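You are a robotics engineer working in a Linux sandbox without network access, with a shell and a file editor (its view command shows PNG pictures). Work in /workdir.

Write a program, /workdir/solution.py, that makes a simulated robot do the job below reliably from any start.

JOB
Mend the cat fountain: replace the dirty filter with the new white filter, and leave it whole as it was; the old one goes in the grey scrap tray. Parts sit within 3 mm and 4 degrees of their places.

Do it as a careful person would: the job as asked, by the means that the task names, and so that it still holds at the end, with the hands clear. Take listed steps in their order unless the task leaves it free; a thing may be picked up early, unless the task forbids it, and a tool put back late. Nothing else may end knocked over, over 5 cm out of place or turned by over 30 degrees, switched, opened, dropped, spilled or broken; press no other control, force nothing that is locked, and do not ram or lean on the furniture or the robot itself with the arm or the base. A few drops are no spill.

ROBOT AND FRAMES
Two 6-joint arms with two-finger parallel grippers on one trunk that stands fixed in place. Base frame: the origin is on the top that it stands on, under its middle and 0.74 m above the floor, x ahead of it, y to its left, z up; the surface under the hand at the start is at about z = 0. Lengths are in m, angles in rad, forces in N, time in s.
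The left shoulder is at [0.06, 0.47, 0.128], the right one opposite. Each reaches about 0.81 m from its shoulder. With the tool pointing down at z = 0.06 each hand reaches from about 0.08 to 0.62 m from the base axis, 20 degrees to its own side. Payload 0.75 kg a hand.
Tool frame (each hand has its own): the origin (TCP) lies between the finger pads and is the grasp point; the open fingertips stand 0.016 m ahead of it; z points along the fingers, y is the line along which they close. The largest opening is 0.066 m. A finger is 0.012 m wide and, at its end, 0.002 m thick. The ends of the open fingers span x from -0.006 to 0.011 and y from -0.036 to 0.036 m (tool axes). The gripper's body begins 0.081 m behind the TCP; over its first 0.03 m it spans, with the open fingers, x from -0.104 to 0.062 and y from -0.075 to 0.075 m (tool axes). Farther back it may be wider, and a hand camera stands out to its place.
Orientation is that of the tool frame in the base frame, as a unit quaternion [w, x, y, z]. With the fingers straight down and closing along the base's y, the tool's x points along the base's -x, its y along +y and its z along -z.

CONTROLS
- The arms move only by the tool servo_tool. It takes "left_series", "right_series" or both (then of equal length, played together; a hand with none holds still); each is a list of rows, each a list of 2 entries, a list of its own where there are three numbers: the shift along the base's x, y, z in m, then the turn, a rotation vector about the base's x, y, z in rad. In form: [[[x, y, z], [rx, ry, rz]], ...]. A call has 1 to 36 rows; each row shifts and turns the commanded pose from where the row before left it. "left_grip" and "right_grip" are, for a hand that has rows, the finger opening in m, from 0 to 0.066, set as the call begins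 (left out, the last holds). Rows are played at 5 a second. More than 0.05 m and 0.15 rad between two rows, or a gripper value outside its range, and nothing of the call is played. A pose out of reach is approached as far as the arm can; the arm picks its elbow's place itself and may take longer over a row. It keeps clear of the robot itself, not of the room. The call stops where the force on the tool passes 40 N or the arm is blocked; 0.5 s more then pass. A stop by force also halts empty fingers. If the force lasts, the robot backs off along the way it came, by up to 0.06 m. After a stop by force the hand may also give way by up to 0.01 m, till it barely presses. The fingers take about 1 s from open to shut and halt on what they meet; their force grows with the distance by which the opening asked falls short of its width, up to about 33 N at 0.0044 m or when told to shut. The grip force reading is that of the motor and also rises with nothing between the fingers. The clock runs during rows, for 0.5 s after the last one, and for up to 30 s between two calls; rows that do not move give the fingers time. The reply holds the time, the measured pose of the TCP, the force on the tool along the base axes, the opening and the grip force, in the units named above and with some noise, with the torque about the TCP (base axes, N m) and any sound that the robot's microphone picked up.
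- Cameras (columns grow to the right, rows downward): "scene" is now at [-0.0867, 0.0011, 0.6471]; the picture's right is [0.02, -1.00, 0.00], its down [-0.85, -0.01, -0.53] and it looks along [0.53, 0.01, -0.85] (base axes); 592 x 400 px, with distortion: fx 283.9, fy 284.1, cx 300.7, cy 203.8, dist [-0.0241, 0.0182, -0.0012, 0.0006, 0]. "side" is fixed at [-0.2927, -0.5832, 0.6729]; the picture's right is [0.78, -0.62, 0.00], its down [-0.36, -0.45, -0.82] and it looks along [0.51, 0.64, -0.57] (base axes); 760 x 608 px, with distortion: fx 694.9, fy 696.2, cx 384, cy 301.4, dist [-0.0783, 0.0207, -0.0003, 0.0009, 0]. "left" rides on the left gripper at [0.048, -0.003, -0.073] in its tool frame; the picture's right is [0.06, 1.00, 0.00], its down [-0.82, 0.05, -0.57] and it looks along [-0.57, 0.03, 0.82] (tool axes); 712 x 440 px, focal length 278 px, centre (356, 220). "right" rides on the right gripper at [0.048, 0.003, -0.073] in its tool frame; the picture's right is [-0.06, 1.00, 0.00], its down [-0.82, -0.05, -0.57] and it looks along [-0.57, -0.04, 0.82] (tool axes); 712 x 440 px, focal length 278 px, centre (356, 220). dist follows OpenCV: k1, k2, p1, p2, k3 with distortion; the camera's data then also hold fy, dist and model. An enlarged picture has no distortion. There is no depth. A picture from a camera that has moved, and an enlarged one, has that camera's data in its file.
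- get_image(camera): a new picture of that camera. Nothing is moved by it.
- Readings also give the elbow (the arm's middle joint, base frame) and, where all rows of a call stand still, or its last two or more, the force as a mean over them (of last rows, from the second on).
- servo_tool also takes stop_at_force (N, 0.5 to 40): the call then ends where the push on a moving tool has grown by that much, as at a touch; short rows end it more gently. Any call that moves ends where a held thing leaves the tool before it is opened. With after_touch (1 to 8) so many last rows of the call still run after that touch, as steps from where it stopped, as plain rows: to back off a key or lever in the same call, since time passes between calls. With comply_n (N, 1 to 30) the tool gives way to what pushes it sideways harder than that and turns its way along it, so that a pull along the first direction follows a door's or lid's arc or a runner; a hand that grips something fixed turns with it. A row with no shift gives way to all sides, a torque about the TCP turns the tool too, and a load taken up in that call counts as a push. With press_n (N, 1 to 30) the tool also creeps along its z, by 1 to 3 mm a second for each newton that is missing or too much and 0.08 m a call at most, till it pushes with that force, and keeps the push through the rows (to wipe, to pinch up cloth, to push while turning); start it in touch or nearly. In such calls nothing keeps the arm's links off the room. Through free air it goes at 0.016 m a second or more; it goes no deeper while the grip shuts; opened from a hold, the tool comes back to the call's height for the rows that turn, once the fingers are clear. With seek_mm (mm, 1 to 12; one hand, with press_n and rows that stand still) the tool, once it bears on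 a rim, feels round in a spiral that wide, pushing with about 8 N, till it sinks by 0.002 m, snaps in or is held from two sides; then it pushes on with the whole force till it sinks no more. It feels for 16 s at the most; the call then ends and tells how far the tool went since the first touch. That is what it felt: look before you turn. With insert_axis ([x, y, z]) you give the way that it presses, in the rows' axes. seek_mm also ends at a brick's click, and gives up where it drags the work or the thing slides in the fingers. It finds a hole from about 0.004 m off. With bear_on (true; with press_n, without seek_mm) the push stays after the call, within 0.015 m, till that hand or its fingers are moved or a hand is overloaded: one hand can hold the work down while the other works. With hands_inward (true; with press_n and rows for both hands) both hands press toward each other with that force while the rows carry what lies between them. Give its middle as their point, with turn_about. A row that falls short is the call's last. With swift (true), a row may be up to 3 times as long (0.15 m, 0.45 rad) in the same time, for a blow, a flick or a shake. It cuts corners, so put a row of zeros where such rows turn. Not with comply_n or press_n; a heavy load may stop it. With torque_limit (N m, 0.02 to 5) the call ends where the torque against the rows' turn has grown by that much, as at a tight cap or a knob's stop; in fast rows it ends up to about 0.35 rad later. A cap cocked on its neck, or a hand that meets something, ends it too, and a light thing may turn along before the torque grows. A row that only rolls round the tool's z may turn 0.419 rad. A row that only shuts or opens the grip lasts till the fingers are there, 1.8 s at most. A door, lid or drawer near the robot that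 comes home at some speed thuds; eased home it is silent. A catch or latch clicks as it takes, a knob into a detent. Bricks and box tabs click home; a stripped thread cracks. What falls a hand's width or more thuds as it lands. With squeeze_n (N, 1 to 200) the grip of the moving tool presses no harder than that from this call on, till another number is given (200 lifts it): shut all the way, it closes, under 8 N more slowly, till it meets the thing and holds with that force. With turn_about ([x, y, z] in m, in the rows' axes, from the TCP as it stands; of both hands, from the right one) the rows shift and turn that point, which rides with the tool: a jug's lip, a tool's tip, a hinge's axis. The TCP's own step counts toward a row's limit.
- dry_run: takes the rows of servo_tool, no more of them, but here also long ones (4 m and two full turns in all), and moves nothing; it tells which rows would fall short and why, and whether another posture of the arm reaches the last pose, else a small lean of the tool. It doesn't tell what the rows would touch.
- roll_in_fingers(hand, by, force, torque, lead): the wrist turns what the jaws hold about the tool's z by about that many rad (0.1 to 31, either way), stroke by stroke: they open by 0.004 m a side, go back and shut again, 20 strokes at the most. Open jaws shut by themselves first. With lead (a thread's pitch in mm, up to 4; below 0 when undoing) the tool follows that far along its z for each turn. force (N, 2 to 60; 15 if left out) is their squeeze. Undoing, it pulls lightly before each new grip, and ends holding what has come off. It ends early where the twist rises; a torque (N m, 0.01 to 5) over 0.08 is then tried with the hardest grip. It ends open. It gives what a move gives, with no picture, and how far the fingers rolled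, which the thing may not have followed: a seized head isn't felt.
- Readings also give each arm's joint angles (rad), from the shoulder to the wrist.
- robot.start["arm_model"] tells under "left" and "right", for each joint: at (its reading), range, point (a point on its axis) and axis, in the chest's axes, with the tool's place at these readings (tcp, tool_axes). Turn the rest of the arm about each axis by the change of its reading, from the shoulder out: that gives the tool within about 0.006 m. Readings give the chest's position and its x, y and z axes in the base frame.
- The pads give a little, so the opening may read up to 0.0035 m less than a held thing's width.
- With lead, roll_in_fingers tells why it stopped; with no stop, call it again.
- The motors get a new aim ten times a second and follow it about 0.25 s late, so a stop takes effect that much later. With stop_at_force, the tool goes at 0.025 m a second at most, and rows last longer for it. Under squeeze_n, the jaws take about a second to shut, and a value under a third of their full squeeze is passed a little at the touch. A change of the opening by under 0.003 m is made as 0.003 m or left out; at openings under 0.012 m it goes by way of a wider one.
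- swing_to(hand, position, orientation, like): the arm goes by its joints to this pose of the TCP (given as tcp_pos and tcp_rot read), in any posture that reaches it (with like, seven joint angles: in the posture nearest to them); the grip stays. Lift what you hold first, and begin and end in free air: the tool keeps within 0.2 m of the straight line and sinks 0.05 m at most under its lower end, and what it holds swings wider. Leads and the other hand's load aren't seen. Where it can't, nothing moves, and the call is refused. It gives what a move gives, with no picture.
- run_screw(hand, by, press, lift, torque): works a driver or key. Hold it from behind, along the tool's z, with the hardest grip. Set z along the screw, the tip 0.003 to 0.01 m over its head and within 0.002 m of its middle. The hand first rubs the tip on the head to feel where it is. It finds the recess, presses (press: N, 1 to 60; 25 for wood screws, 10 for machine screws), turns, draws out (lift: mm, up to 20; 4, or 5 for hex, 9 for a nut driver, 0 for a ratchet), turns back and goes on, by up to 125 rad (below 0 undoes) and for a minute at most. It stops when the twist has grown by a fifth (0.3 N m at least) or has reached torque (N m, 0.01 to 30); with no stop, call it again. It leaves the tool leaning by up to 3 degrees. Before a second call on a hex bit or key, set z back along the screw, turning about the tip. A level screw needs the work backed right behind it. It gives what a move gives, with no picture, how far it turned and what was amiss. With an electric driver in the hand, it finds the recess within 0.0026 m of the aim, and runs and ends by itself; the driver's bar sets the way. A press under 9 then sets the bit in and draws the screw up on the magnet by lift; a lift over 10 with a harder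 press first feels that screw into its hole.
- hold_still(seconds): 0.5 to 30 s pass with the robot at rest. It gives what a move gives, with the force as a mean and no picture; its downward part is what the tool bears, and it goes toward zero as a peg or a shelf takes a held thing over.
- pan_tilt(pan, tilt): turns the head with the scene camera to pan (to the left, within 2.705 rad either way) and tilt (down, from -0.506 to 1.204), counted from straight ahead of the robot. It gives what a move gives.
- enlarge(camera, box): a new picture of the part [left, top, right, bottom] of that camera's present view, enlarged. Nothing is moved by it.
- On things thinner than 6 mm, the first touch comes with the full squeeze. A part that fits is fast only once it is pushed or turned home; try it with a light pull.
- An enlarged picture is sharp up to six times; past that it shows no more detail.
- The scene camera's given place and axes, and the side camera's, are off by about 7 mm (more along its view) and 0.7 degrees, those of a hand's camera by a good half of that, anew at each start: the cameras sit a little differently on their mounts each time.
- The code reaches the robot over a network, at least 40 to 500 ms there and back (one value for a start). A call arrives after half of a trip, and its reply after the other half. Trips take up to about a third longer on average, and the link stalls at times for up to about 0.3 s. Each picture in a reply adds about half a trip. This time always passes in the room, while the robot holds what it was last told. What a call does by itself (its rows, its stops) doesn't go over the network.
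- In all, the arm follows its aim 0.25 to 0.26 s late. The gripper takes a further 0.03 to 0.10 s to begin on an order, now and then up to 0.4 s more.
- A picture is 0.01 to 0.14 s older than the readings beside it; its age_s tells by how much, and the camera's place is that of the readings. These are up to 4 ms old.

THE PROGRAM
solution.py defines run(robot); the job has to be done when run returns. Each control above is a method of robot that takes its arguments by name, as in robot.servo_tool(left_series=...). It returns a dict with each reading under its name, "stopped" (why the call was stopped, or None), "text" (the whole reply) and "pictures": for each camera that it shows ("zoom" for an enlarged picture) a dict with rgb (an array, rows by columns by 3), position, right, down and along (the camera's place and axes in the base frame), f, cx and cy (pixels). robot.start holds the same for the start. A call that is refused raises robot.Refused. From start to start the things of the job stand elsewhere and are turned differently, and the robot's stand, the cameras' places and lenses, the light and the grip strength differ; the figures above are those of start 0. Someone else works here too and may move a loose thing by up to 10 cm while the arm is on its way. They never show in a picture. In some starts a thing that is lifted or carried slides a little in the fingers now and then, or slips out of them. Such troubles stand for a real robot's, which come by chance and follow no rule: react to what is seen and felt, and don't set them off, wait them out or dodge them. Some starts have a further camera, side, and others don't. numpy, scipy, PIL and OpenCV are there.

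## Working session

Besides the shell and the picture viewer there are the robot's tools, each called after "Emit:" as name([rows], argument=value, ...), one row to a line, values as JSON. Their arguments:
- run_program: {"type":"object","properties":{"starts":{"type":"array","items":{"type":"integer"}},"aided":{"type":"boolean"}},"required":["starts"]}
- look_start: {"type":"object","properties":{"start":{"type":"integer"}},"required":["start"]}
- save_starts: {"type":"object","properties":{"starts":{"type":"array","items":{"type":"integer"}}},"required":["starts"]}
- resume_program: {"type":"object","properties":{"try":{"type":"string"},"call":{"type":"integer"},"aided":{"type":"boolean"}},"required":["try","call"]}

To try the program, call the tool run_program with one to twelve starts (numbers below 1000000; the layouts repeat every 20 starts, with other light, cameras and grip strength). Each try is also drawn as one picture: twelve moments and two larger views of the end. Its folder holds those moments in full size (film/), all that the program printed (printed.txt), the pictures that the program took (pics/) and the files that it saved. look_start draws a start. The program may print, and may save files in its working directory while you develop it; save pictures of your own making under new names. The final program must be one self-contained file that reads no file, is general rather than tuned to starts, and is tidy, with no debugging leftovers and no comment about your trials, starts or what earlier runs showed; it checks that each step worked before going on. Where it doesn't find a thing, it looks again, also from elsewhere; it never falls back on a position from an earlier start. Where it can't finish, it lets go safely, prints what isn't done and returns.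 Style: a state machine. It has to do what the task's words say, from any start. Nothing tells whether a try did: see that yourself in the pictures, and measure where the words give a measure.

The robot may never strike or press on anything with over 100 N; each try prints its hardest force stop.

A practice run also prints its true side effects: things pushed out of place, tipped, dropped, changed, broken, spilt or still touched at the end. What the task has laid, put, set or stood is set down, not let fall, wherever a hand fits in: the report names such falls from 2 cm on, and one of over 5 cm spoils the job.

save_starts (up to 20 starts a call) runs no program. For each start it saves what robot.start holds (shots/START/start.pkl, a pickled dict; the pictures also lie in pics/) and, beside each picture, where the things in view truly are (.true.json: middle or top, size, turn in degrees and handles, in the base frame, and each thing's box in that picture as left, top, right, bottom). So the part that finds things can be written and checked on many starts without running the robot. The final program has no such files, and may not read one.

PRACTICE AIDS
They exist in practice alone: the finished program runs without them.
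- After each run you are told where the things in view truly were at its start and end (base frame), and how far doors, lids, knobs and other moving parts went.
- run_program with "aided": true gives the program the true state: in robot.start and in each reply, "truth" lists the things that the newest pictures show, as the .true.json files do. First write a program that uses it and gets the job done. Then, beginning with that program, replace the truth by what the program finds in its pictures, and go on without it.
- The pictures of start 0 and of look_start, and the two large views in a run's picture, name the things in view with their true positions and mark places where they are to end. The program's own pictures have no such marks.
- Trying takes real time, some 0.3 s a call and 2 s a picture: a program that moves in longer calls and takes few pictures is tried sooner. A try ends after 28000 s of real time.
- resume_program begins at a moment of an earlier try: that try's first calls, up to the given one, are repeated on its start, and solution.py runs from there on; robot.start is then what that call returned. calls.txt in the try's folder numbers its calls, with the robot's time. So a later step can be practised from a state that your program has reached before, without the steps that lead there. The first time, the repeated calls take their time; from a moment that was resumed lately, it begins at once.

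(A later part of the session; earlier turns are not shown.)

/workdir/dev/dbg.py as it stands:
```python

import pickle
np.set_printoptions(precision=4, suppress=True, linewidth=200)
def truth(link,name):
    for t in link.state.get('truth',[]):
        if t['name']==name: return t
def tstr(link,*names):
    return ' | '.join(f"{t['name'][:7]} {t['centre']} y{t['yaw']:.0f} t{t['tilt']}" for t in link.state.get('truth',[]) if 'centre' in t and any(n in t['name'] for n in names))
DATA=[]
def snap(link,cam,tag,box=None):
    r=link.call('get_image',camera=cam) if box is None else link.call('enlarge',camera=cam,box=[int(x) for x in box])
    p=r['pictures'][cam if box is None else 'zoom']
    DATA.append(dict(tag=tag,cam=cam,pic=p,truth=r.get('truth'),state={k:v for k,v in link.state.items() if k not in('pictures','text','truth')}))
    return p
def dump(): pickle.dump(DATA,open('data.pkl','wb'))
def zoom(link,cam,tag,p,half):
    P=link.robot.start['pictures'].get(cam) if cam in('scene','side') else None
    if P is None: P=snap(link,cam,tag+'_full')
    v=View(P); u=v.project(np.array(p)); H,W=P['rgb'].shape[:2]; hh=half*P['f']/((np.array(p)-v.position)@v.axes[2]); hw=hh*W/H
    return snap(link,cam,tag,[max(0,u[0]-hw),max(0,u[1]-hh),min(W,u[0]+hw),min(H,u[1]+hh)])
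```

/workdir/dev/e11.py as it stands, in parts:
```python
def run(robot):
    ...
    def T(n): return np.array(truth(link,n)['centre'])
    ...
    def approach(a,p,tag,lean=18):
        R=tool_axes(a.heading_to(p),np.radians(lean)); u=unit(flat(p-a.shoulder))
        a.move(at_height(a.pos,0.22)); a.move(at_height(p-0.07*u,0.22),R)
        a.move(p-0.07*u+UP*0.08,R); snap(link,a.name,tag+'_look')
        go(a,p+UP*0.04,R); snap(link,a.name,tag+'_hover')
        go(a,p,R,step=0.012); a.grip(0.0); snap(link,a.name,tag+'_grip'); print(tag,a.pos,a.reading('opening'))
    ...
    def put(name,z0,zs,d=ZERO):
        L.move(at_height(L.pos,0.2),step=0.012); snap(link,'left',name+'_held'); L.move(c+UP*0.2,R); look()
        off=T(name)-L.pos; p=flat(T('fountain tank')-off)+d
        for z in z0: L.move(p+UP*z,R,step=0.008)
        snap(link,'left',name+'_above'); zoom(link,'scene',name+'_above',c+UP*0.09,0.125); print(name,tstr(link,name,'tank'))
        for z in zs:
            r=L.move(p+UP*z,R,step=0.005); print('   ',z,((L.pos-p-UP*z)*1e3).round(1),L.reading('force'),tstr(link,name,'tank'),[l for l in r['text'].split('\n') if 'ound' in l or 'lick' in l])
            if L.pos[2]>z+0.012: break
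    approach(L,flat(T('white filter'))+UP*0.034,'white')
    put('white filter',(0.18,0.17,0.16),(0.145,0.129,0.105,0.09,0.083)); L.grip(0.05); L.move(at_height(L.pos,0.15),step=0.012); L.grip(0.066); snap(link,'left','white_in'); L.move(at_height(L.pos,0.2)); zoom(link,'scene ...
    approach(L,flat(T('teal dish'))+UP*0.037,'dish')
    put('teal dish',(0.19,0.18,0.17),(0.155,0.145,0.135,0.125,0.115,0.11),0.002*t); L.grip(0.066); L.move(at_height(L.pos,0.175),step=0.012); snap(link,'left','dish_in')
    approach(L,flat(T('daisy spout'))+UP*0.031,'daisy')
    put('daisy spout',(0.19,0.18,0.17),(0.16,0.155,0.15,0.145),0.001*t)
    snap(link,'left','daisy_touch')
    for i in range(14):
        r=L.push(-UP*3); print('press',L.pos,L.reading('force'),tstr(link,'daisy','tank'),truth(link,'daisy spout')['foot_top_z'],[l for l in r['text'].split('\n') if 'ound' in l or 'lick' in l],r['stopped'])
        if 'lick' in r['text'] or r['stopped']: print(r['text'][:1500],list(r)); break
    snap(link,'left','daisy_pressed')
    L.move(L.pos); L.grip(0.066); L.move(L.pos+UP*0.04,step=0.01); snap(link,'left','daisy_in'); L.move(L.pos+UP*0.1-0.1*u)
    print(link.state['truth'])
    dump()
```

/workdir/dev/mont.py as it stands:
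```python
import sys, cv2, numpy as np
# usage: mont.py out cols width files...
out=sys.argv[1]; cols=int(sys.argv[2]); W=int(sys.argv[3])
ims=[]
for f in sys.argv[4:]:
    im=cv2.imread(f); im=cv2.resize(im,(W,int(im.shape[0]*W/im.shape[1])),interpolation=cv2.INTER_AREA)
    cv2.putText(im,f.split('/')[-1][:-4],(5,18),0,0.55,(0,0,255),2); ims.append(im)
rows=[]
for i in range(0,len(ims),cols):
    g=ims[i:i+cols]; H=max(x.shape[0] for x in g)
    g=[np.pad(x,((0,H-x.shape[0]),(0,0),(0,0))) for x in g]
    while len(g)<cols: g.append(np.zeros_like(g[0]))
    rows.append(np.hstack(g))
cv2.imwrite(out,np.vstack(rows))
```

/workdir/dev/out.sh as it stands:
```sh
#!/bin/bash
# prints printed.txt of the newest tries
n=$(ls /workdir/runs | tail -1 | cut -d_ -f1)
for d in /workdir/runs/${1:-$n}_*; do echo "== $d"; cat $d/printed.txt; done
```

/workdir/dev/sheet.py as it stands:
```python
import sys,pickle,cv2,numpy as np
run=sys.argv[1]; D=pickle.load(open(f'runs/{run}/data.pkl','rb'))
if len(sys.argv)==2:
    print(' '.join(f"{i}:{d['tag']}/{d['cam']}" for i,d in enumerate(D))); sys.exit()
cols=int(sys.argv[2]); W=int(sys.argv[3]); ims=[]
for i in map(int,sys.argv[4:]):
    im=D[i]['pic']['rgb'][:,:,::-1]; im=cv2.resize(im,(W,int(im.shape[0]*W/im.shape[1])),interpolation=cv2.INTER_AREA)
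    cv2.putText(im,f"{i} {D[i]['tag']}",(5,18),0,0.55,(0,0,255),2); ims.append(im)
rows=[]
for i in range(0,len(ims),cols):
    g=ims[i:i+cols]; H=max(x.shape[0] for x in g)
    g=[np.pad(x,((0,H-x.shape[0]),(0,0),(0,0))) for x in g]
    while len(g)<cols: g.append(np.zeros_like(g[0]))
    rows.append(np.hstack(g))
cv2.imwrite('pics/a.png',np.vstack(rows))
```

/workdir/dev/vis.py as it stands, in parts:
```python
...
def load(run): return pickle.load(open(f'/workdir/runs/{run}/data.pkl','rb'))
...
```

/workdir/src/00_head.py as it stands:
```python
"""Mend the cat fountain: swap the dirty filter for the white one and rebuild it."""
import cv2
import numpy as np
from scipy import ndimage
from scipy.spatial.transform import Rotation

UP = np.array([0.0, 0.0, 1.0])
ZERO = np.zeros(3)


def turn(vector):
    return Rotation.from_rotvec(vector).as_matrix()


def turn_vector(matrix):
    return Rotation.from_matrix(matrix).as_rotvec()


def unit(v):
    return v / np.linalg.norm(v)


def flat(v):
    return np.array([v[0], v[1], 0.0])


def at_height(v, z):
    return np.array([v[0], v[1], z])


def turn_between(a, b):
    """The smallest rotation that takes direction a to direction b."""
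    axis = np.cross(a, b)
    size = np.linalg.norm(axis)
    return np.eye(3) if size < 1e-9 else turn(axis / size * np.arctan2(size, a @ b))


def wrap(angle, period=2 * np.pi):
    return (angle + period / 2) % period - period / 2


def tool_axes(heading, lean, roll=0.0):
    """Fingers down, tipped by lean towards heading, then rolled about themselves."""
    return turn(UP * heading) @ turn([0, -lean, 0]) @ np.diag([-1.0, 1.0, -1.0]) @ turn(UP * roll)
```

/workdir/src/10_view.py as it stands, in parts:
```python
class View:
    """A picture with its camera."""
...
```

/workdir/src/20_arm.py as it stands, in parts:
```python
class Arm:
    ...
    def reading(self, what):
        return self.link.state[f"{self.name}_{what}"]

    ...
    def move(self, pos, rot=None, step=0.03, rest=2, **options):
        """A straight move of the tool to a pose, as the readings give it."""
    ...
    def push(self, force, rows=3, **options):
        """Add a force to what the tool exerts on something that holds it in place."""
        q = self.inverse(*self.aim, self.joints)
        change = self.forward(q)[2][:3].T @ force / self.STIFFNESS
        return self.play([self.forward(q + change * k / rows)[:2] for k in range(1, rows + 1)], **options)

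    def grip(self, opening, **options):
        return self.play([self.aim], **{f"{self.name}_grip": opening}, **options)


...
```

```bash
cd /workdir; dev/out.sh | cut -c1-260
```

```text
== /workdir/runs/014_start6
white [0.3288 0.322  0.0336] 0.0288
white filter fountai [0.257, 0.085, 0.064] y-89 t0 | white f [0.258, 0.087, 0.143] y-120 t1
    0.145 [-0.1  0.  -0.2] [0.3, -1.3, 3.5] fountai [0.257, 0.085, 0.064] y-89 t0 | white f [0.257, 0.086, 0.126] y-120 t1 []
    0.129 [-0.2  0.1  0.5] [0.0, -0.3, 2.9] fountai [0.257, 0.085, 0.064] y-89 t0 | white f [0.257, 0.086, 0.111] y-120 t1 []
    0.105 [-0.1  0.2  0.2] [0.6, -2.5, 2.9] fountai [0.257, 0.085, 0.064] y-89 t0 | white f [0.257, 0.086, 0.087] y-121 t1 []
    0.09 [ 0.4 -0.5 -0.4] [-1.0, -0.8, 2.6] fountai [0.257, 0.085, 0.064] y-89 t0 | white f [0.257, 0.085, 0.071] y-120 t1 []
    0.083 [ 0.7 -1.3  4.4] [-2.8, 1.9, 16.8] fountai [0.257, 0.085, 0.064] y-89 t0 | white f [0.257, 0.084, 0.069] y-121 t0 []
dish [0.1684 0.2728 0.0396] 0.0309
teal dish fountai [0.257, 0.085, 0.064] y-89 t0 | teal di [0.167, 0.275, 0.017] y-86 t0
    0.155 [-5.7 11.  55.2] [7.2, -13.6, 4.0] fountai [0.257, 0.085, 0.064] y-89 t0 | teal di [0.167, 0.275, 0.017] y-86 t0 []
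daisy [0.0782 0.1545 0.0311] 0.0252
daisy spout fountai [0.257, 0.085, 0.064] y-89 t0 | daisy s [0.258, 0.086, 0.154] y-85 t0
    0.16 [ 0.9 -0.2  2. ] [0.2, 0.3, 3.3] fountai [0.257, 0.085, 0.064] y-89 t0 | daisy s [0.259, 0.085, 0.145] y-85 t1 []
    0.155 [0.2 0.1 0.5] [0.3, -1.3, 3.6] fountai [0.257, 0.085, 0.064] y-89 t0 | daisy s [0.258, 0.085, 0.139] y-85 t0 []
    0.15 [-0.8 -0.4 -1.2] [-2.0, 1.5, 1.8] fountai [0.257, 0.085, 0.064] y-89 t0 | daisy s [0.257, 0.085, 0.132] y-84 t0 []
    0.145 [-0.6 -0.9  3.7] [-2.9, -0.5, 11.8] fountai [0.257, 0.085, 0.064] y-89 t0 | daisy s [0.257, 0.085, 0.132] y-84 t0 []
press [0.258  0.0831 0.1486] [-2.4, -0.4, 14.7] fountai [0.257, 0.085, 0.064] y-89 t0 | daisy s [0.257, 0.085, 0.132] y-84 t0 [0.118, 0.146] [] None
press [0.258  0.0831 0.1485] [-3.6, 2.5, 15.3] fountai [0.257, 0.085, 0.064] y-89 t0 | daisy s [0.257, 0.085, 0.132] y-84 t0 [0.118, 0.146] [] None
press [0.2579 0.0832 0.1485] [-4.3, 2.7, 14.8] fountai [0.257, 0.085, 0.064] y-89 t0 | daisy s [0.257, 0.085, 0.132] y-84 t0 [0.118, 0.146] [] None
press [0.2579 0.0831 0.1484] [-2.3, 1.3, 21.4] fountai [0.257, 0.085, 0.064] y-89 t0 | daisy s [0.257, 0.085, 0.132] y-84 t0 [0.118, 0.146] [] None
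press [0.2573 0.0834 0.1474] [-3.4, 1.4, 20.8] fountai [0.257, 0.085, 0.064] y-89 t0 | daisy s [0.257, 0.085, 0.131] y-84 t0 [0.117, 0.145] [] None
press [0.2573 0.0834 0.1474] [-3.4, 0.5, 19.1] fountai [0.257, 0.085, 0.064] y-89 t0 | daisy s [0.257, 0.085, 0.131] y-84 t0 [0.117, 0.145] [] None
press [0.2573 0.0834 0.1473] [-1.9, 1.6, 22.7] fountai [0.257, 0.085, 0.064] y-89 t0 | daisy s [0.257, 0.085, 0.131] y-84 t0 [0.117, 0.145] [] None
press [0.2573 0.0834 0.1473] [0.0, -3.0, 32.6] fountai [0.257, 0.085, 0.064] y-89 t0 | daisy s [0.257, 0.085, 0.131] y-84 t0 [0.117, 0.145] [] None
press [0.2573 0.0834 0.1473] [0.0, -2.7, 29.5] fountai [0.257, 0.085, 0.064] y-89 t0 | daisy s [0.257, 0.085, 0.131] y-84 t0 [0.117, 0.145] [] None
press [0.2572 0.0834 0.1472] [0.0, -1.4, 32.8] fountai [0.257, 0.085, 0.064] y-89 t0 | daisy s [0.257, 0.085, 0.131] y-84 t0 [0.117, 0.145] [] None
press [0.2572 0.0835 0.1471] [-0.6, -0.8, 32.2] fountai [0.257, 0.085, 0.064] y-89 t0 | daisy s [0.257, 0.085, 0.131] y-84 t0 [0.117, 0.145] [] None
press [0.2572 0.0835 0.147 ] [-0.8, -1.9, 34.5] fountai [0.257, 0.085, 0.064] y-89 t0 | daisy s [0.257, 0.085, 0.131] y-84 t0 [0.117, 0.145] [] None
press [0.2571 0.0836 0.1471] [1.7, -4.8, 39.0] fountai [0.257, 0.085, 0.064] y-89 t0 | daisy s [0.257, 0.085, 0.131] y-84 t0 [0.117, 0.145] [] None
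press [0.2571 0.0836 0.1472] [0.3, 0.6, -1.0] fountai [0.257, 0.085, 0.064] y-89 t0 | daisy s [0.257, 0.085, 0.131] y-84 t0 [0.117, 0.145] [] stopped in row 3 (left hand): the force on the tool passed its limit at 40 N (the readings are from after the stop); t
time_s: 283.4
left_tcp_pos: [0.2571, 0.0836, 0.1472]
left_tcp_rot: [0.134, 0.516, 0.842, -0.082]
left_force: [0.3, 0.6, -1.0]
left_torque: [-0.02, 0.09, -0.02]
left_opening: 0.0252
left_finger_force: 32.6
left_joint angles: [1.1, 0.084, 0.0, 1.775, -0.002, 0.969, 0.0]
left_elbow: [0.0982, 0.395, 0.422]
right_tcp_pos: [0.1601, -0.1567, 0.2412]
right_tcp_rot: [0.144, -0.582, 0.79, 0.129]
right_force: [0.0, 0.7, 0.2]
right_torque: [-0.03, 0.0, -0.03]
right_opening: 0.066
right_finger_force: 0.0
right_joint angles: [1.23, -0.347, 0.0, 1.934, 0.058, 1.171, -0.052]
right_elbow: [0.044, -0.5138, 0.43]
left joints allow a turn about the tool's z of: [2.967, -2.967]
chest position: [0.0001, 0.0, 0.1279]
chest axes: [[1.0, 0.0, 0.0], [0.0, 1.0, 0.0], [0.0, 0.0, 1.0]]
head pan, tilt: [0.12, 1.084]
stops so far: 1, the hardest at 40 N
stopped in row 3 (left hand): the force on the tool passed its limit at 40 N (the readings are from after the stop); the commanded pose is now the measured one ['stopped', 'text', 'time_s', 'left_tcp_pos', 'left_tcp_rot', 'left_force', 'left_torque', 'left_ope
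[{'name': 'fountain tank', 'centre': [0.257, 0.085, 0.064], 'size': [0.17, 0.17, 0.127], 'yaw': -89.0, 'tilt': 0, 'foot_top_z': [0.0, 0.127]}, {'name': 'white filter', 'centre': [0.257, 0.084, 0.069], 'size': [0.124, 0.124, 0.031], 'yaw': -121.0, 'tilt': 0, 'f
```

```bash
cd /workdir; python3 dev/sheet.py 014_start6; python3 dev/sheet.py 014_start6 4 480 0 1 2 3 6 7 8 9 10 11 15 16 17 18 19 21 22 23; cat runs/014_start6/calls.txt | tail -75 | cut -c1-150 | head -40
```

```text
0:white_look/left 1:white_hover/left 2:white_grip/left 3:white filter_held/left 4:white filter_above/left 5:white filter_above/scene 6:white_in/left 7:white_in/scene 8:dish_look/left 9:dish_hover/left 10:dish_grip/left 11:teal dish_held/left 12:teal dish_above/left 13:teal dish_above/scene 14:dish_in/left 15:daisy_look/left 16:daisy_hover/left 17:daisy_grip/left 18:daisy spout_held/left 19:daisy spout_above/left 20:daisy spout_above/scene 21:daisy_touch/left 22:daisy_pressed/left 23:daisy_in/left
148 179.6 s servo_tool
149 181.9 s servo_tool
150 183.0 s servo_tool
151 183.2 s get_image
152 185.0 s servo_tool
153 185.2 s enlarge
154 186.6 s servo_tool
155 189.7 s servo_tool
156 191.6 s servo_tool
157 191.8 s get_image
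158 193.6 s servo_tool
159 194.9 s servo_tool
160 195.1 s get_image
161 197.1 s servo_tool
162 198.4 s servo_tool
163 200.0 s servo_tool
164 200.2 s get_image
165 202.5 s servo_tool
166 202.8 s get_image
167 205.6 s servo_tool
168 205.8 s get_image
169 213.6 s servo_tool
170 216.2 s servo_tool
171 221.6 s servo_tool
172 221.8 s get_image
173 222.1 s enlarge
174 226.1 s servo_tool
175 227.8 s servo_tool
176 229.6 s servo_tool
177 229.8 s get_image
178 231.6 s servo_tool
179 235.7 s servo_tool
180 237.6 s servo_tool
181 237.8 s get_image
182 239.5 s servo_tool
183 240.8 s servo_tool
184 241.0 s get_image
185 243.1 s servo_tool
186 244.3 s servo_tool
187 246.2 s servo_tool
```

View /workdir/pics/a.png

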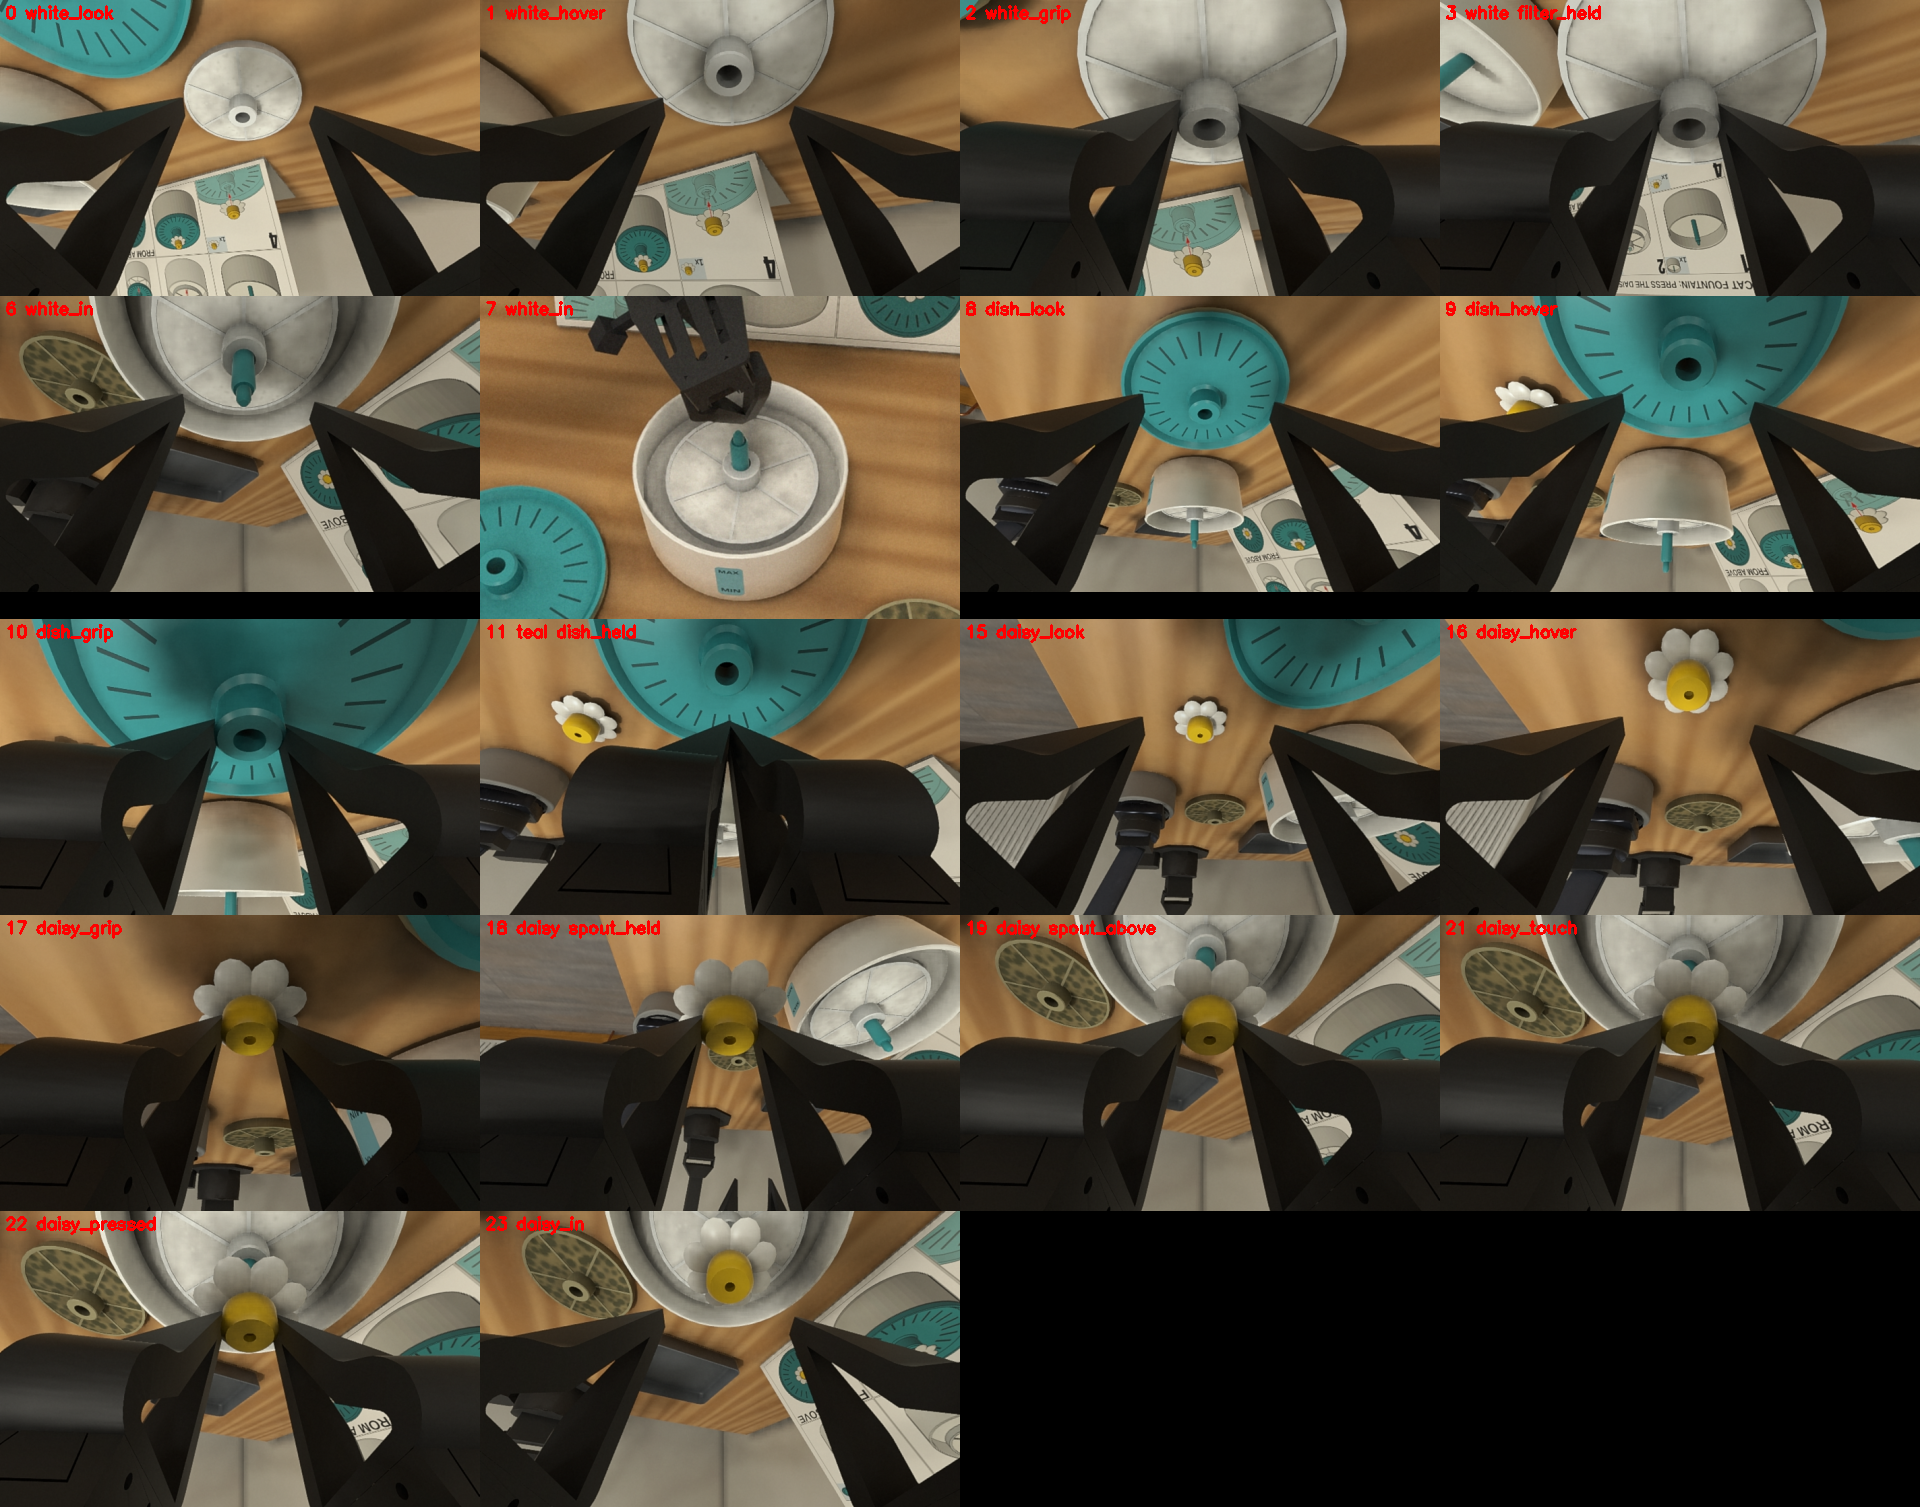

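```bash
cd /workdir; python3 - <<'E'
s=open('dev/e11.py').read()
i=s.index("    approach(L,flat(T('white filter'))")
j=s.index("    put('teal dish'")
s=s[:i]+'''    for k in range(12):
        r=L.move(L.pos+UP*0.008,rest=0); print(L.pos,L.reading('opening'),L.reading('finger_force'),L.reading('force'),tstr(link,'dish'),r['stopped'])
        if r['stopped']: break
    if L.reading('opening')<0.02:
        L.grip(0.066); approach(L,flat(T('teal dish'))+UP*0.034,'dish')
'''+s[j:]
s=s.replace("""        if 'lick' in r['text'] or r['stopped']: print(r['text'][:1500],list(r)); break""","""        print([l for l in r['text'].split('\\n') if not l.startswith(('left','right','chest','head','time'))])
        if L.reading('force')[2]>30 or r['stopped']: break
    L.move(L.pos); print(L.pos,L.reading('force'))
    for i in range(3):
        r=L.push(UP*3); print('pull',L.pos,L.reading('force'),tstr(link,'daisy','tank'))""")
open('dev/e12.py','w').write(s)
E
cat src/00_head.py src/10_view.py src/20_arm.py dev/dbg.py dev/e12.py > solution.py
```

```text
(no output)
```

Emit:
resume_program(try="014_start6", call=164, aided=true)

```text
start 6: the program ran to its end; ended at 294 s after 77 calls; force stops 0; side effects: none; picture: runs/015_start6/film.png
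truly, at the start (base frame, m): fountain tank middle [0.257, 0.085, 0.064], turned -89.0 degrees; white filter middle [0.33, 0.322, 0.016], turned -82.0 degrees; teal dish middle [0.257, 0.085, 0.098], turned -89.0 degrees; daisy spout middle [0.257, 0.085, 0.131], turned -89.0 degrees; scrap top [0.321, -0.215, 0.004], turned -90.0 degrees; leaflet middle [0.55, 0.092, 0.133], turned -89.0 degrees; grey scrap tray middle [0.321, -0.215, 0.018], turned -90.0 degrees
truly, at the end (base frame, m): fountain tank middle [0.257, 0.085, 0.064], turned -89.0 degrees; white filter middle [0.257, 0.084, 0.069], turned -117.0 degrees; teal dish middle [0.256, 0.084, 0.098], turned -87.0 degrees; daisy spout middle [0.257, 0.085, 0.131], turned -89.0 degrees; dirty filter middle [0.128, -0.073, 0.016], turned -107.0 degrees; scrap top [0.321, -0.215, 0.004], turned -90.0 degrees; grey scrap tray middle [0.321, -0.215, 0.018], turned -90.0 degrees; leaflet middle [0.55, 0.092, 0.133], turned -89.0 degrees
4] y-89 t0 | daisy s [0.257, 0.085, 0.132] y-90 t0 [0.118, 0.146] [] None
[]
press [0.2571 0.0848 0.1482] [0.7, -1.7, 19.9] fountai [0.257, 0.085, 0.064] y-89 t0 | daisy s [0.257, 0.085, 0.132] y-90 t0 [0.118, 0.146] [] None
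[]
press [0.257  0.0848 0.1481] [0.8, -1.5, 24.0] fountai [0.257, 0.085, 0.064] y-89 t0 | daisy s [0.257, 0.085, 0.132] y-90 t0 [0.118, 0.146] [] None
[]
press [0.2567 0.0851 0.1471] [1.9, -5.9, 24.5] fountai [0.257, 0.085, 0.064] y-89 t0 | daisy s [0.257, 0.085, 0.131] y-90 t0 [0.117, 0.145] [] None
['heard: snap']
press [0.2566 0.0851 0.1471] [0.9, -4.2, 25.4] fountai [0.257, 0.085, 0.064] y-89 t0 | daisy s [0.257, 0.085, 0.131] y-90 t0 [0.117, 0.145] [] None
[]
press [0.2566 0.0851 0.1471] [0.0, -2.1, 24.9] fountai [0.257, 0.085, 0.064] y-89 t0 | daisy s [0.257, 0.085, 0.131] y-90 t0 [0.117, 0.145] [] None
[]
press [0.2566 0.0851 0.1471] [2.5, -6.1, 30.3] fountai [0.257, 0.085, 0.064] y-89 t0 | daisy s [0.257, 0.085, 0.131] y-90 t0 [0.117, 0.145] [] None
[]
[0.2566 0.0851 0.147 ] [2.0, -6.7, 30.0]
pull [0.2566 0.0851 0.147 ] [0.3, -2.8, 25.5] fountai [0.257, 0.085, 0.064] y-89 t0 | daisy s [0.257, 0.085, 0.131] y-89 t0
pull [0.2567 0.0851 0.147 ] [-1.1, -3.6, 24.6] fountai [0.257, 0.085, 0.064] y-89 t0 | daisy s [0.257, 0.085, 0.131] y-89 t0
pull [0.2566 0.0851 0.147 ] [-0.1, -3.7, 22.0] fountai [0.257, 0.085, 0.064] y-89 t0 | daisy s [0.257, 0.085, 0.131] y-89 t0
[{'name': 'fountain tank', 'centre': [0.257, 0.085, 0.064], 'size': [0.17, 0.17, 0.127], 'yaw': -89.0, 'tilt': 0, 'foot_top_z': [0.0, 0.127]}, {'name': 'white filter', 'centre': [0.257, 0.084, 0.069], 'size': [0.124, 0.124, 0.031], 'yaw': -117.0, 'tilt': 0, 'foot_top_z': [0.054, 0.085]}, {'name': 'teal dish', 'centre': [0.256, 0.084, 0.098], 'size': [0.172, 0.172, 0.034], 'yaw': -87.0, 'tilt': 0, 'foot_top_z': [0.081, 0.115]}, {'name': 'daisy spout', 'centre': [0.257, 0.085, 0.131], 'size': [0.056, 0.056, 0.028], 'yaw': -89.0, 'tilt': 0, 'foot_top_z': [0.117, 0.145]}, {'name': 'dirty filter', 'centre': [0.128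, -0.073, 0.016], 'size': [0.124, 0.124, 0.031], 'yaw': -107.0, 'tilt': 0, 'foot_top_z': [0.0, 0.031]}, {'name': 'scrap', 'top': [0.321, -0.215, 0.004], 'size': [0.176, 0.166], 'yaw': -90.0}, {'name': 'grey scrap tray', 'centre': [0.321, -0.215, 0.018], 'size': [0.19, 0.18, 0.035], 'yaw': -90.0, 'tilt': 0, 'foot_top_z': [0.0, 0.035]}, {'name': 'leaflet', 'centre': [0.55, 0.092, 0.133], 'size': [0.42, 0.193, 0.265], 'yaw': -89.0, 'tilt': 0, 'foot_top_z': [0.0, 0.265]}]
```

```bash
cd /workdir; dev/out.sh | cut -c1-300
```

```text
== /workdir/runs/015_start6
[0.1695 0.2713 0.0494] 0.0309 32.9 [1.0, -1.6, -6.0] teal di [0.169, 0.272, 0.027] y-86 t1 None
[0.1697 0.2713 0.0581] 0.0309 33.2 [1.3, -1.4, -6.7] teal di [0.17, 0.272, 0.035] y-86 t1 None
[0.1699 0.2707 0.0651] 0.0309 32.9 [0.5, -1.4, -6.3] teal di [0.17, 0.272, 0.043] y-86 t1 None
[0.1696 0.2712 0.0723] 0.0309 33.1 [0.1, -1.7, -5.9] teal di [0.169, 0.272, 0.05] y-86 t1 None
[0.1695 0.2714 0.0804] 0.0309 33.1 [0.6, -1.7, -5.8] teal di [0.169, 0.273, 0.058] y-86 t1 None
[0.1702 0.2712 0.0879] 0.0309 33.5 [0.8, -2.0, -5.0] teal di [0.17, 0.272, 0.065] y-86 t1 None
[0.1706 0.2707 0.0962] 0.0309 33.6 [0.8, -1.9, -4.6] teal di [0.171, 0.272, 0.074] y-86 t1 None
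[0.1702 0.2719 0.1041] 0.0309 32.7 [-0.3, -1.9, -5.8] teal di [0.17, 0.273, 0.082] y-86 t1 None
[0.1705 0.2715 0.1119] 0.0309 32.8 [0.7, -0.6, -4.7] teal di [0.171, 0.273, 0.089] y-86 t1 None
[0.1706 0.2715 0.1206] 0.0309 32.7 [-0.2, -2.1, -4.0] teal di [0.171, 0.273, 0.098] y-86 t1 None
[0.1705 0.2716 0.1288] 0.0309 33.3 [2.1, -1.5, -4.0] teal di [0.171, 0.273, 0.106] y-86 t1 None
[0.1709 0.2711 0.1365] 0.0309 32.6 [1.8, -1.5, -4.3] teal di [0.171, 0.272, 0.114] y-86 t1 None
teal dish fountai [0.257, 0.085, 0.064] y-89 t0 | teal di [0.26, 0.087, 0.149] y-87 t0
    0.155 [0.5 0.3 1.9] [0.7, -0.5, 1.6] fountai [0.257, 0.085, 0.064] y-89 t0 | teal di [0.26, 0.086, 0.134] y-87 t0 []
    0.145 [ 0.4 -0.6  2.2] [0.1, -0.4, 3.3] fountai [0.257, 0.085, 0.064] y-89 t0 | teal di [0.259, 0.085, 0.125] y-87 t1 []
    0.135 [-1.9 -0.4  0.6] [-0.3, -2.7, 3.4] fountai [0.257, 0.085, 0.064] y-89 t0 | teal di [0.257, 0.086, 0.113] y-87 t0 []
    0.125 [-1.7 -0.4  1.3] [-3.9, -1.5, 2.1] fountai [0.257, 0.085, 0.064] y-89 t0 | teal di [0.257, 0.085, 0.104] y-87 t1 []
    0.115 [-1.5 -1.1  5. ] [-5.7, 2.0, 16.8] fountai [0.257, 0.085, 0.064] y-89 t0 | teal di [0.258, 0.085, 0.098] y-87 t0 []
    0.11 [-1.5 -1.1  9.9] [-8.7, 8.4, 27.9] fountai [0.257, 0.085, 0.064] y-89 t0 | teal di [0.258, 0.085, 0.098] y-87 t0 []
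daisy [0.0786 0.1561 0.0307] 0.0255
daisy spout fountai [0.257, 0.085, 0.064] y-89 t0 | daisy s [0.259, 0.086, 0.151] y-90 t1
    0.16 [ 1.3  1.2 -0.3] [0.7, -0.6, 2.2] fountai [0.257, 0.085, 0.064] y-89 t0 | daisy s [0.259, 0.087, 0.143] y-90 t0 []
    0.155 [ 0.3 -0.3 -0.1] [0.5, 0.0, 2.9] fountai [0.257, 0.085, 0.064] y-89 t0 | daisy s [0.258, 0.085, 0.138] y-90 t0 []
    0.15 [-0.4 -0.1  0.2] [-1.2, -1.1, 2.1] fountai [0.257, 0.085, 0.064] y-89 t0 | daisy s [0.257, 0.085, 0.134] y-90 t1 []
    0.145 [-0.3 -0.5  3.5] [-1.6, -1.1, 8.3] fountai [0.257, 0.085, 0.064] y-89 t0 | daisy s [0.257, 0.085, 0.132] y-90 t1 []
press [0.2572 0.0848 0.1483] [-3.5, 1.9, 11.9] fountai [0.257, 0.085, 0.064] y-89 t0 | daisy s [0.257, 0.085, 0.132] y-90 t0 [0.118, 0.146] [] None
[]
press [0.2571 0.0847 0.1483] [-0.7, -0.6, 18.0] fountai [0.257, 0.085, 0.064] y-89 t0 | daisy s [0.257, 0.085, 0.132] y-90 t0 [0.118, 0.146] [] None
[]
press [0.2571 0.0847 0.1482] [-1.8, -1.0, 18.7] fountai [0.257, 0.085, 0.064] y-89 t0 | daisy s [0.257, 0.085, 0.132] y-90 t0 [0.118, 0.146] [] None
[]
press [0.2571 0.0848 0.1482] [0.7, -1.7, 19.9] fountai [0.257, 0.085, 0.064] y-89 t0 | daisy s [0.257, 0.085, 0.132] y-90 t0 [0.118, 0.146] [] None
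[]
press [0.257  0.0848 0.1481] [0.8, -1.5, 24.0] fountai [0.257, 0.085, 0.064] y-89 t0 | daisy s [0.257, 0.085, 0.132] y-90 t0 [0.118, 0.146] [] None
[]
press [0.2567 0.0851 0.1471] [1.9, -5.9, 24.5] fountai [0.257, 0.085, 0.064] y-89 t0 | daisy s [0.257, 0.085, 0.131] y-90 t0 [0.117, 0.145] [] None
['heard: snap']
press [0.2566 0.0851 0.1471] [0.9, -4.2, 25.4] fountai [0.257, 0.085, 0.064] y-89 t0 | daisy s [0.257, 0.085, 0.131] y-90 t0 [0.117, 0.145] [] None
[]
press [0.2566 0.0851 0.1471] [0.0, -2.1, 24.9] fountai [0.257, 0.085, 0.064] y-89 t0 | daisy s [0.257, 0.085, 0.131] y-90 t0 [0.117, 0.145] [] None
[]
press [0.2566 0.0851 0.1471] [2.5, -6.1, 30.3] fountai [0.257, 0.085, 0.064] y-89 t0 | daisy s [0.257, 0.085, 0.131] y-90 t0 [0.117, 0.145] [] None
[]
[0.2566 0.0851 0.147 ] [2.0, -6.7, 30.0]
pull [0.2566 0.0851 0.147 ] [0.3, -2.8, 25.5] fountai [0.257, 0.085, 0.064] y-89 t0 | daisy s [0.257, 0.085, 0.131] y-89 t0
pull [0.2567 0.0851 0.147 ] [-1.1, -3.6, 24.6] fountai [0.257, 0.085, 0.064] y-89 t0 | daisy s [0.257, 0.085, 0.131] y-89 t0
pull [0.2566 0.0851 0.147 ] [-0.1, -3.7, 22.0] fountai [0.257, 0.085, 0.064] y-89 t0 | daisy s [0.257, 0.085, 0.131] y-89 t0
[{'name': 'fountain tank', 'centre': [0.257, 0.085, 0.064], 'size': [0.17, 0.17, 0.127], 'yaw': -89.0, 'tilt': 0, 'foot_top_z': [0.0, 0.127]}, {'name': 'white filter', 'centre': [0.257, 0.084, 0.069], 'size': [0.124, 0.124, 0.031], 'yaw': -117.0, 'tilt': 0, 'foot_top_z': [0.054, 0.085]}, {'name': 't
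```

```bash
cd /workdir; cat > dev/t3.py <<'E'
exec(open('dev/vis.py').read())
ims={'left':[],'right':[]}
for s in range(20):
    S=pickle.load(open(f'shots/{s}/start.pkl','rb'))
    for h in ims:
        P=S['pictures'][h]; v=View(P); R=Rotation.from_quat(np.roll(S[h+'_tcp_rot'],-1)).as_matrix(); p=np.array(S[h+'_tcp_pos'])
        if s<6: print(s,h,((v.position-p)@R*1e3).round(1),(v.axes@R).round(3).tolist(),P['f'],P['cx'],P['cy'],P.get('dist'),P['rgb'].shape,S[h+'_opening'])
        ims[h].append(P['rgb'])
M=[np.mean(ims[h],0).astype(np.uint8)[:,:,::-1] for h in ims]
g=lambda im:(255*(im/255.)**0.6).astype(np.uint8)
cv2.imwrite('pics/a.png',np.vstack([np.hstack([g(m) for m in M]),np.hstack([g(ims['left'][3][:,:,::-1]),g(ims['right'][7][:,:,::-1])])]))
E
python3 dev/t3.py; python3 dev/mont.py pics/b.png 5 384 $(for i in $(seq 0 19); do ls shots/$i/pics/*scene.png; done)
```

```text
0 left [ 47.5  -1.9 -73.4] [[0.061, 0.998, -0.0], [-0.817, 0.05, -0.574], [-0.573, 0.035, 0.819]] 278.3 356.0 220.0 None (440, 712, 3) 0.066
0 right [ 48.6   2.9 -72.6] [[-0.059, 0.998, 0.002], [-0.818, -0.048, -0.574], [-0.573, -0.035, 0.819]] 278.3 356.0 220.0 None (440, 712, 3) 0.066
1 left [ 48.5  -3.3 -73.5] [[0.06, 0.998, 0.0], [-0.818, 0.049, -0.574], [-0.573, 0.034, 0.819]] 278.3 356.0 220.0 None (440, 712, 3) 0.066
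1 right [ 47.5   2.2 -72.9] [[-0.061, 0.998, 0.001], [-0.816, -0.049, -0.575], [-0.574, -0.036, 0.818]] 278.3 356.0 220.0 None (440, 712, 3) 0.066
2 left [ 47.   -2.8 -73.3] [[0.062, 0.998, 0.001], [-0.817, 0.051, -0.575], [-0.574, 0.035, 0.818]] 278.3 356.0 220.0 None (440, 712, 3) 0.066
2 right [ 47.6   3.4 -73. ] [[-0.058, 0.998, 0.003], [-0.817, -0.046, -0.574], [-0.573, -0.036, 0.819]] 278.3 356.0 220.0 None (440, 712, 3) 0.066
3 left [ 47.7  -3.8 -73.5] [[0.059, 0.998, 0.0], [-0.816, 0.049, -0.575], [-0.574, 0.034, 0.818]] 278.3 356.0 220.0 None (440, 712, 3) 0.0659
3 right [ 46.8   3.1 -72.6] [[-0.06, 0.998, -0.001], [-0.815, -0.049, -0.578], [-0.577, -0.034, 0.816]] 278.3 356.0 220.0 None (440, 712, 3) 0.0659
4 left [ 47.2  -3.4 -73.6] [[0.061, 0.998, 0.001], [-0.817, 0.05, -0.575], [-0.574, 0.035, 0.818]] 278.3 356.0 220.0 None (440, 712, 3) 0.0661
4 right [ 47.3   3.8 -72.6] [[-0.061, 0.998, 0.001], [-0.816, -0.049, -0.576], [-0.575, -0.036, 0.817]] 278.3 356.0 220.0 None (440, 712, 3) 0.0661
5 left [ 47.4  -2.3 -73.1] [[0.061, 0.998, 0.001], [-0.817, 0.05, -0.574], [-0.573, 0.034, 0.819]] 278.3 356.0 220.0 None (440, 712, 3) 0.066
5 right [ 48.7   3.5 -72.7] [[-0.06, 0.998, 0.003], [-0.818, -0.048, -0.573], [-0.572, -0.037, 0.819]] 278.3 356.0 220.0 None (440, 712, 3) 0.066
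```

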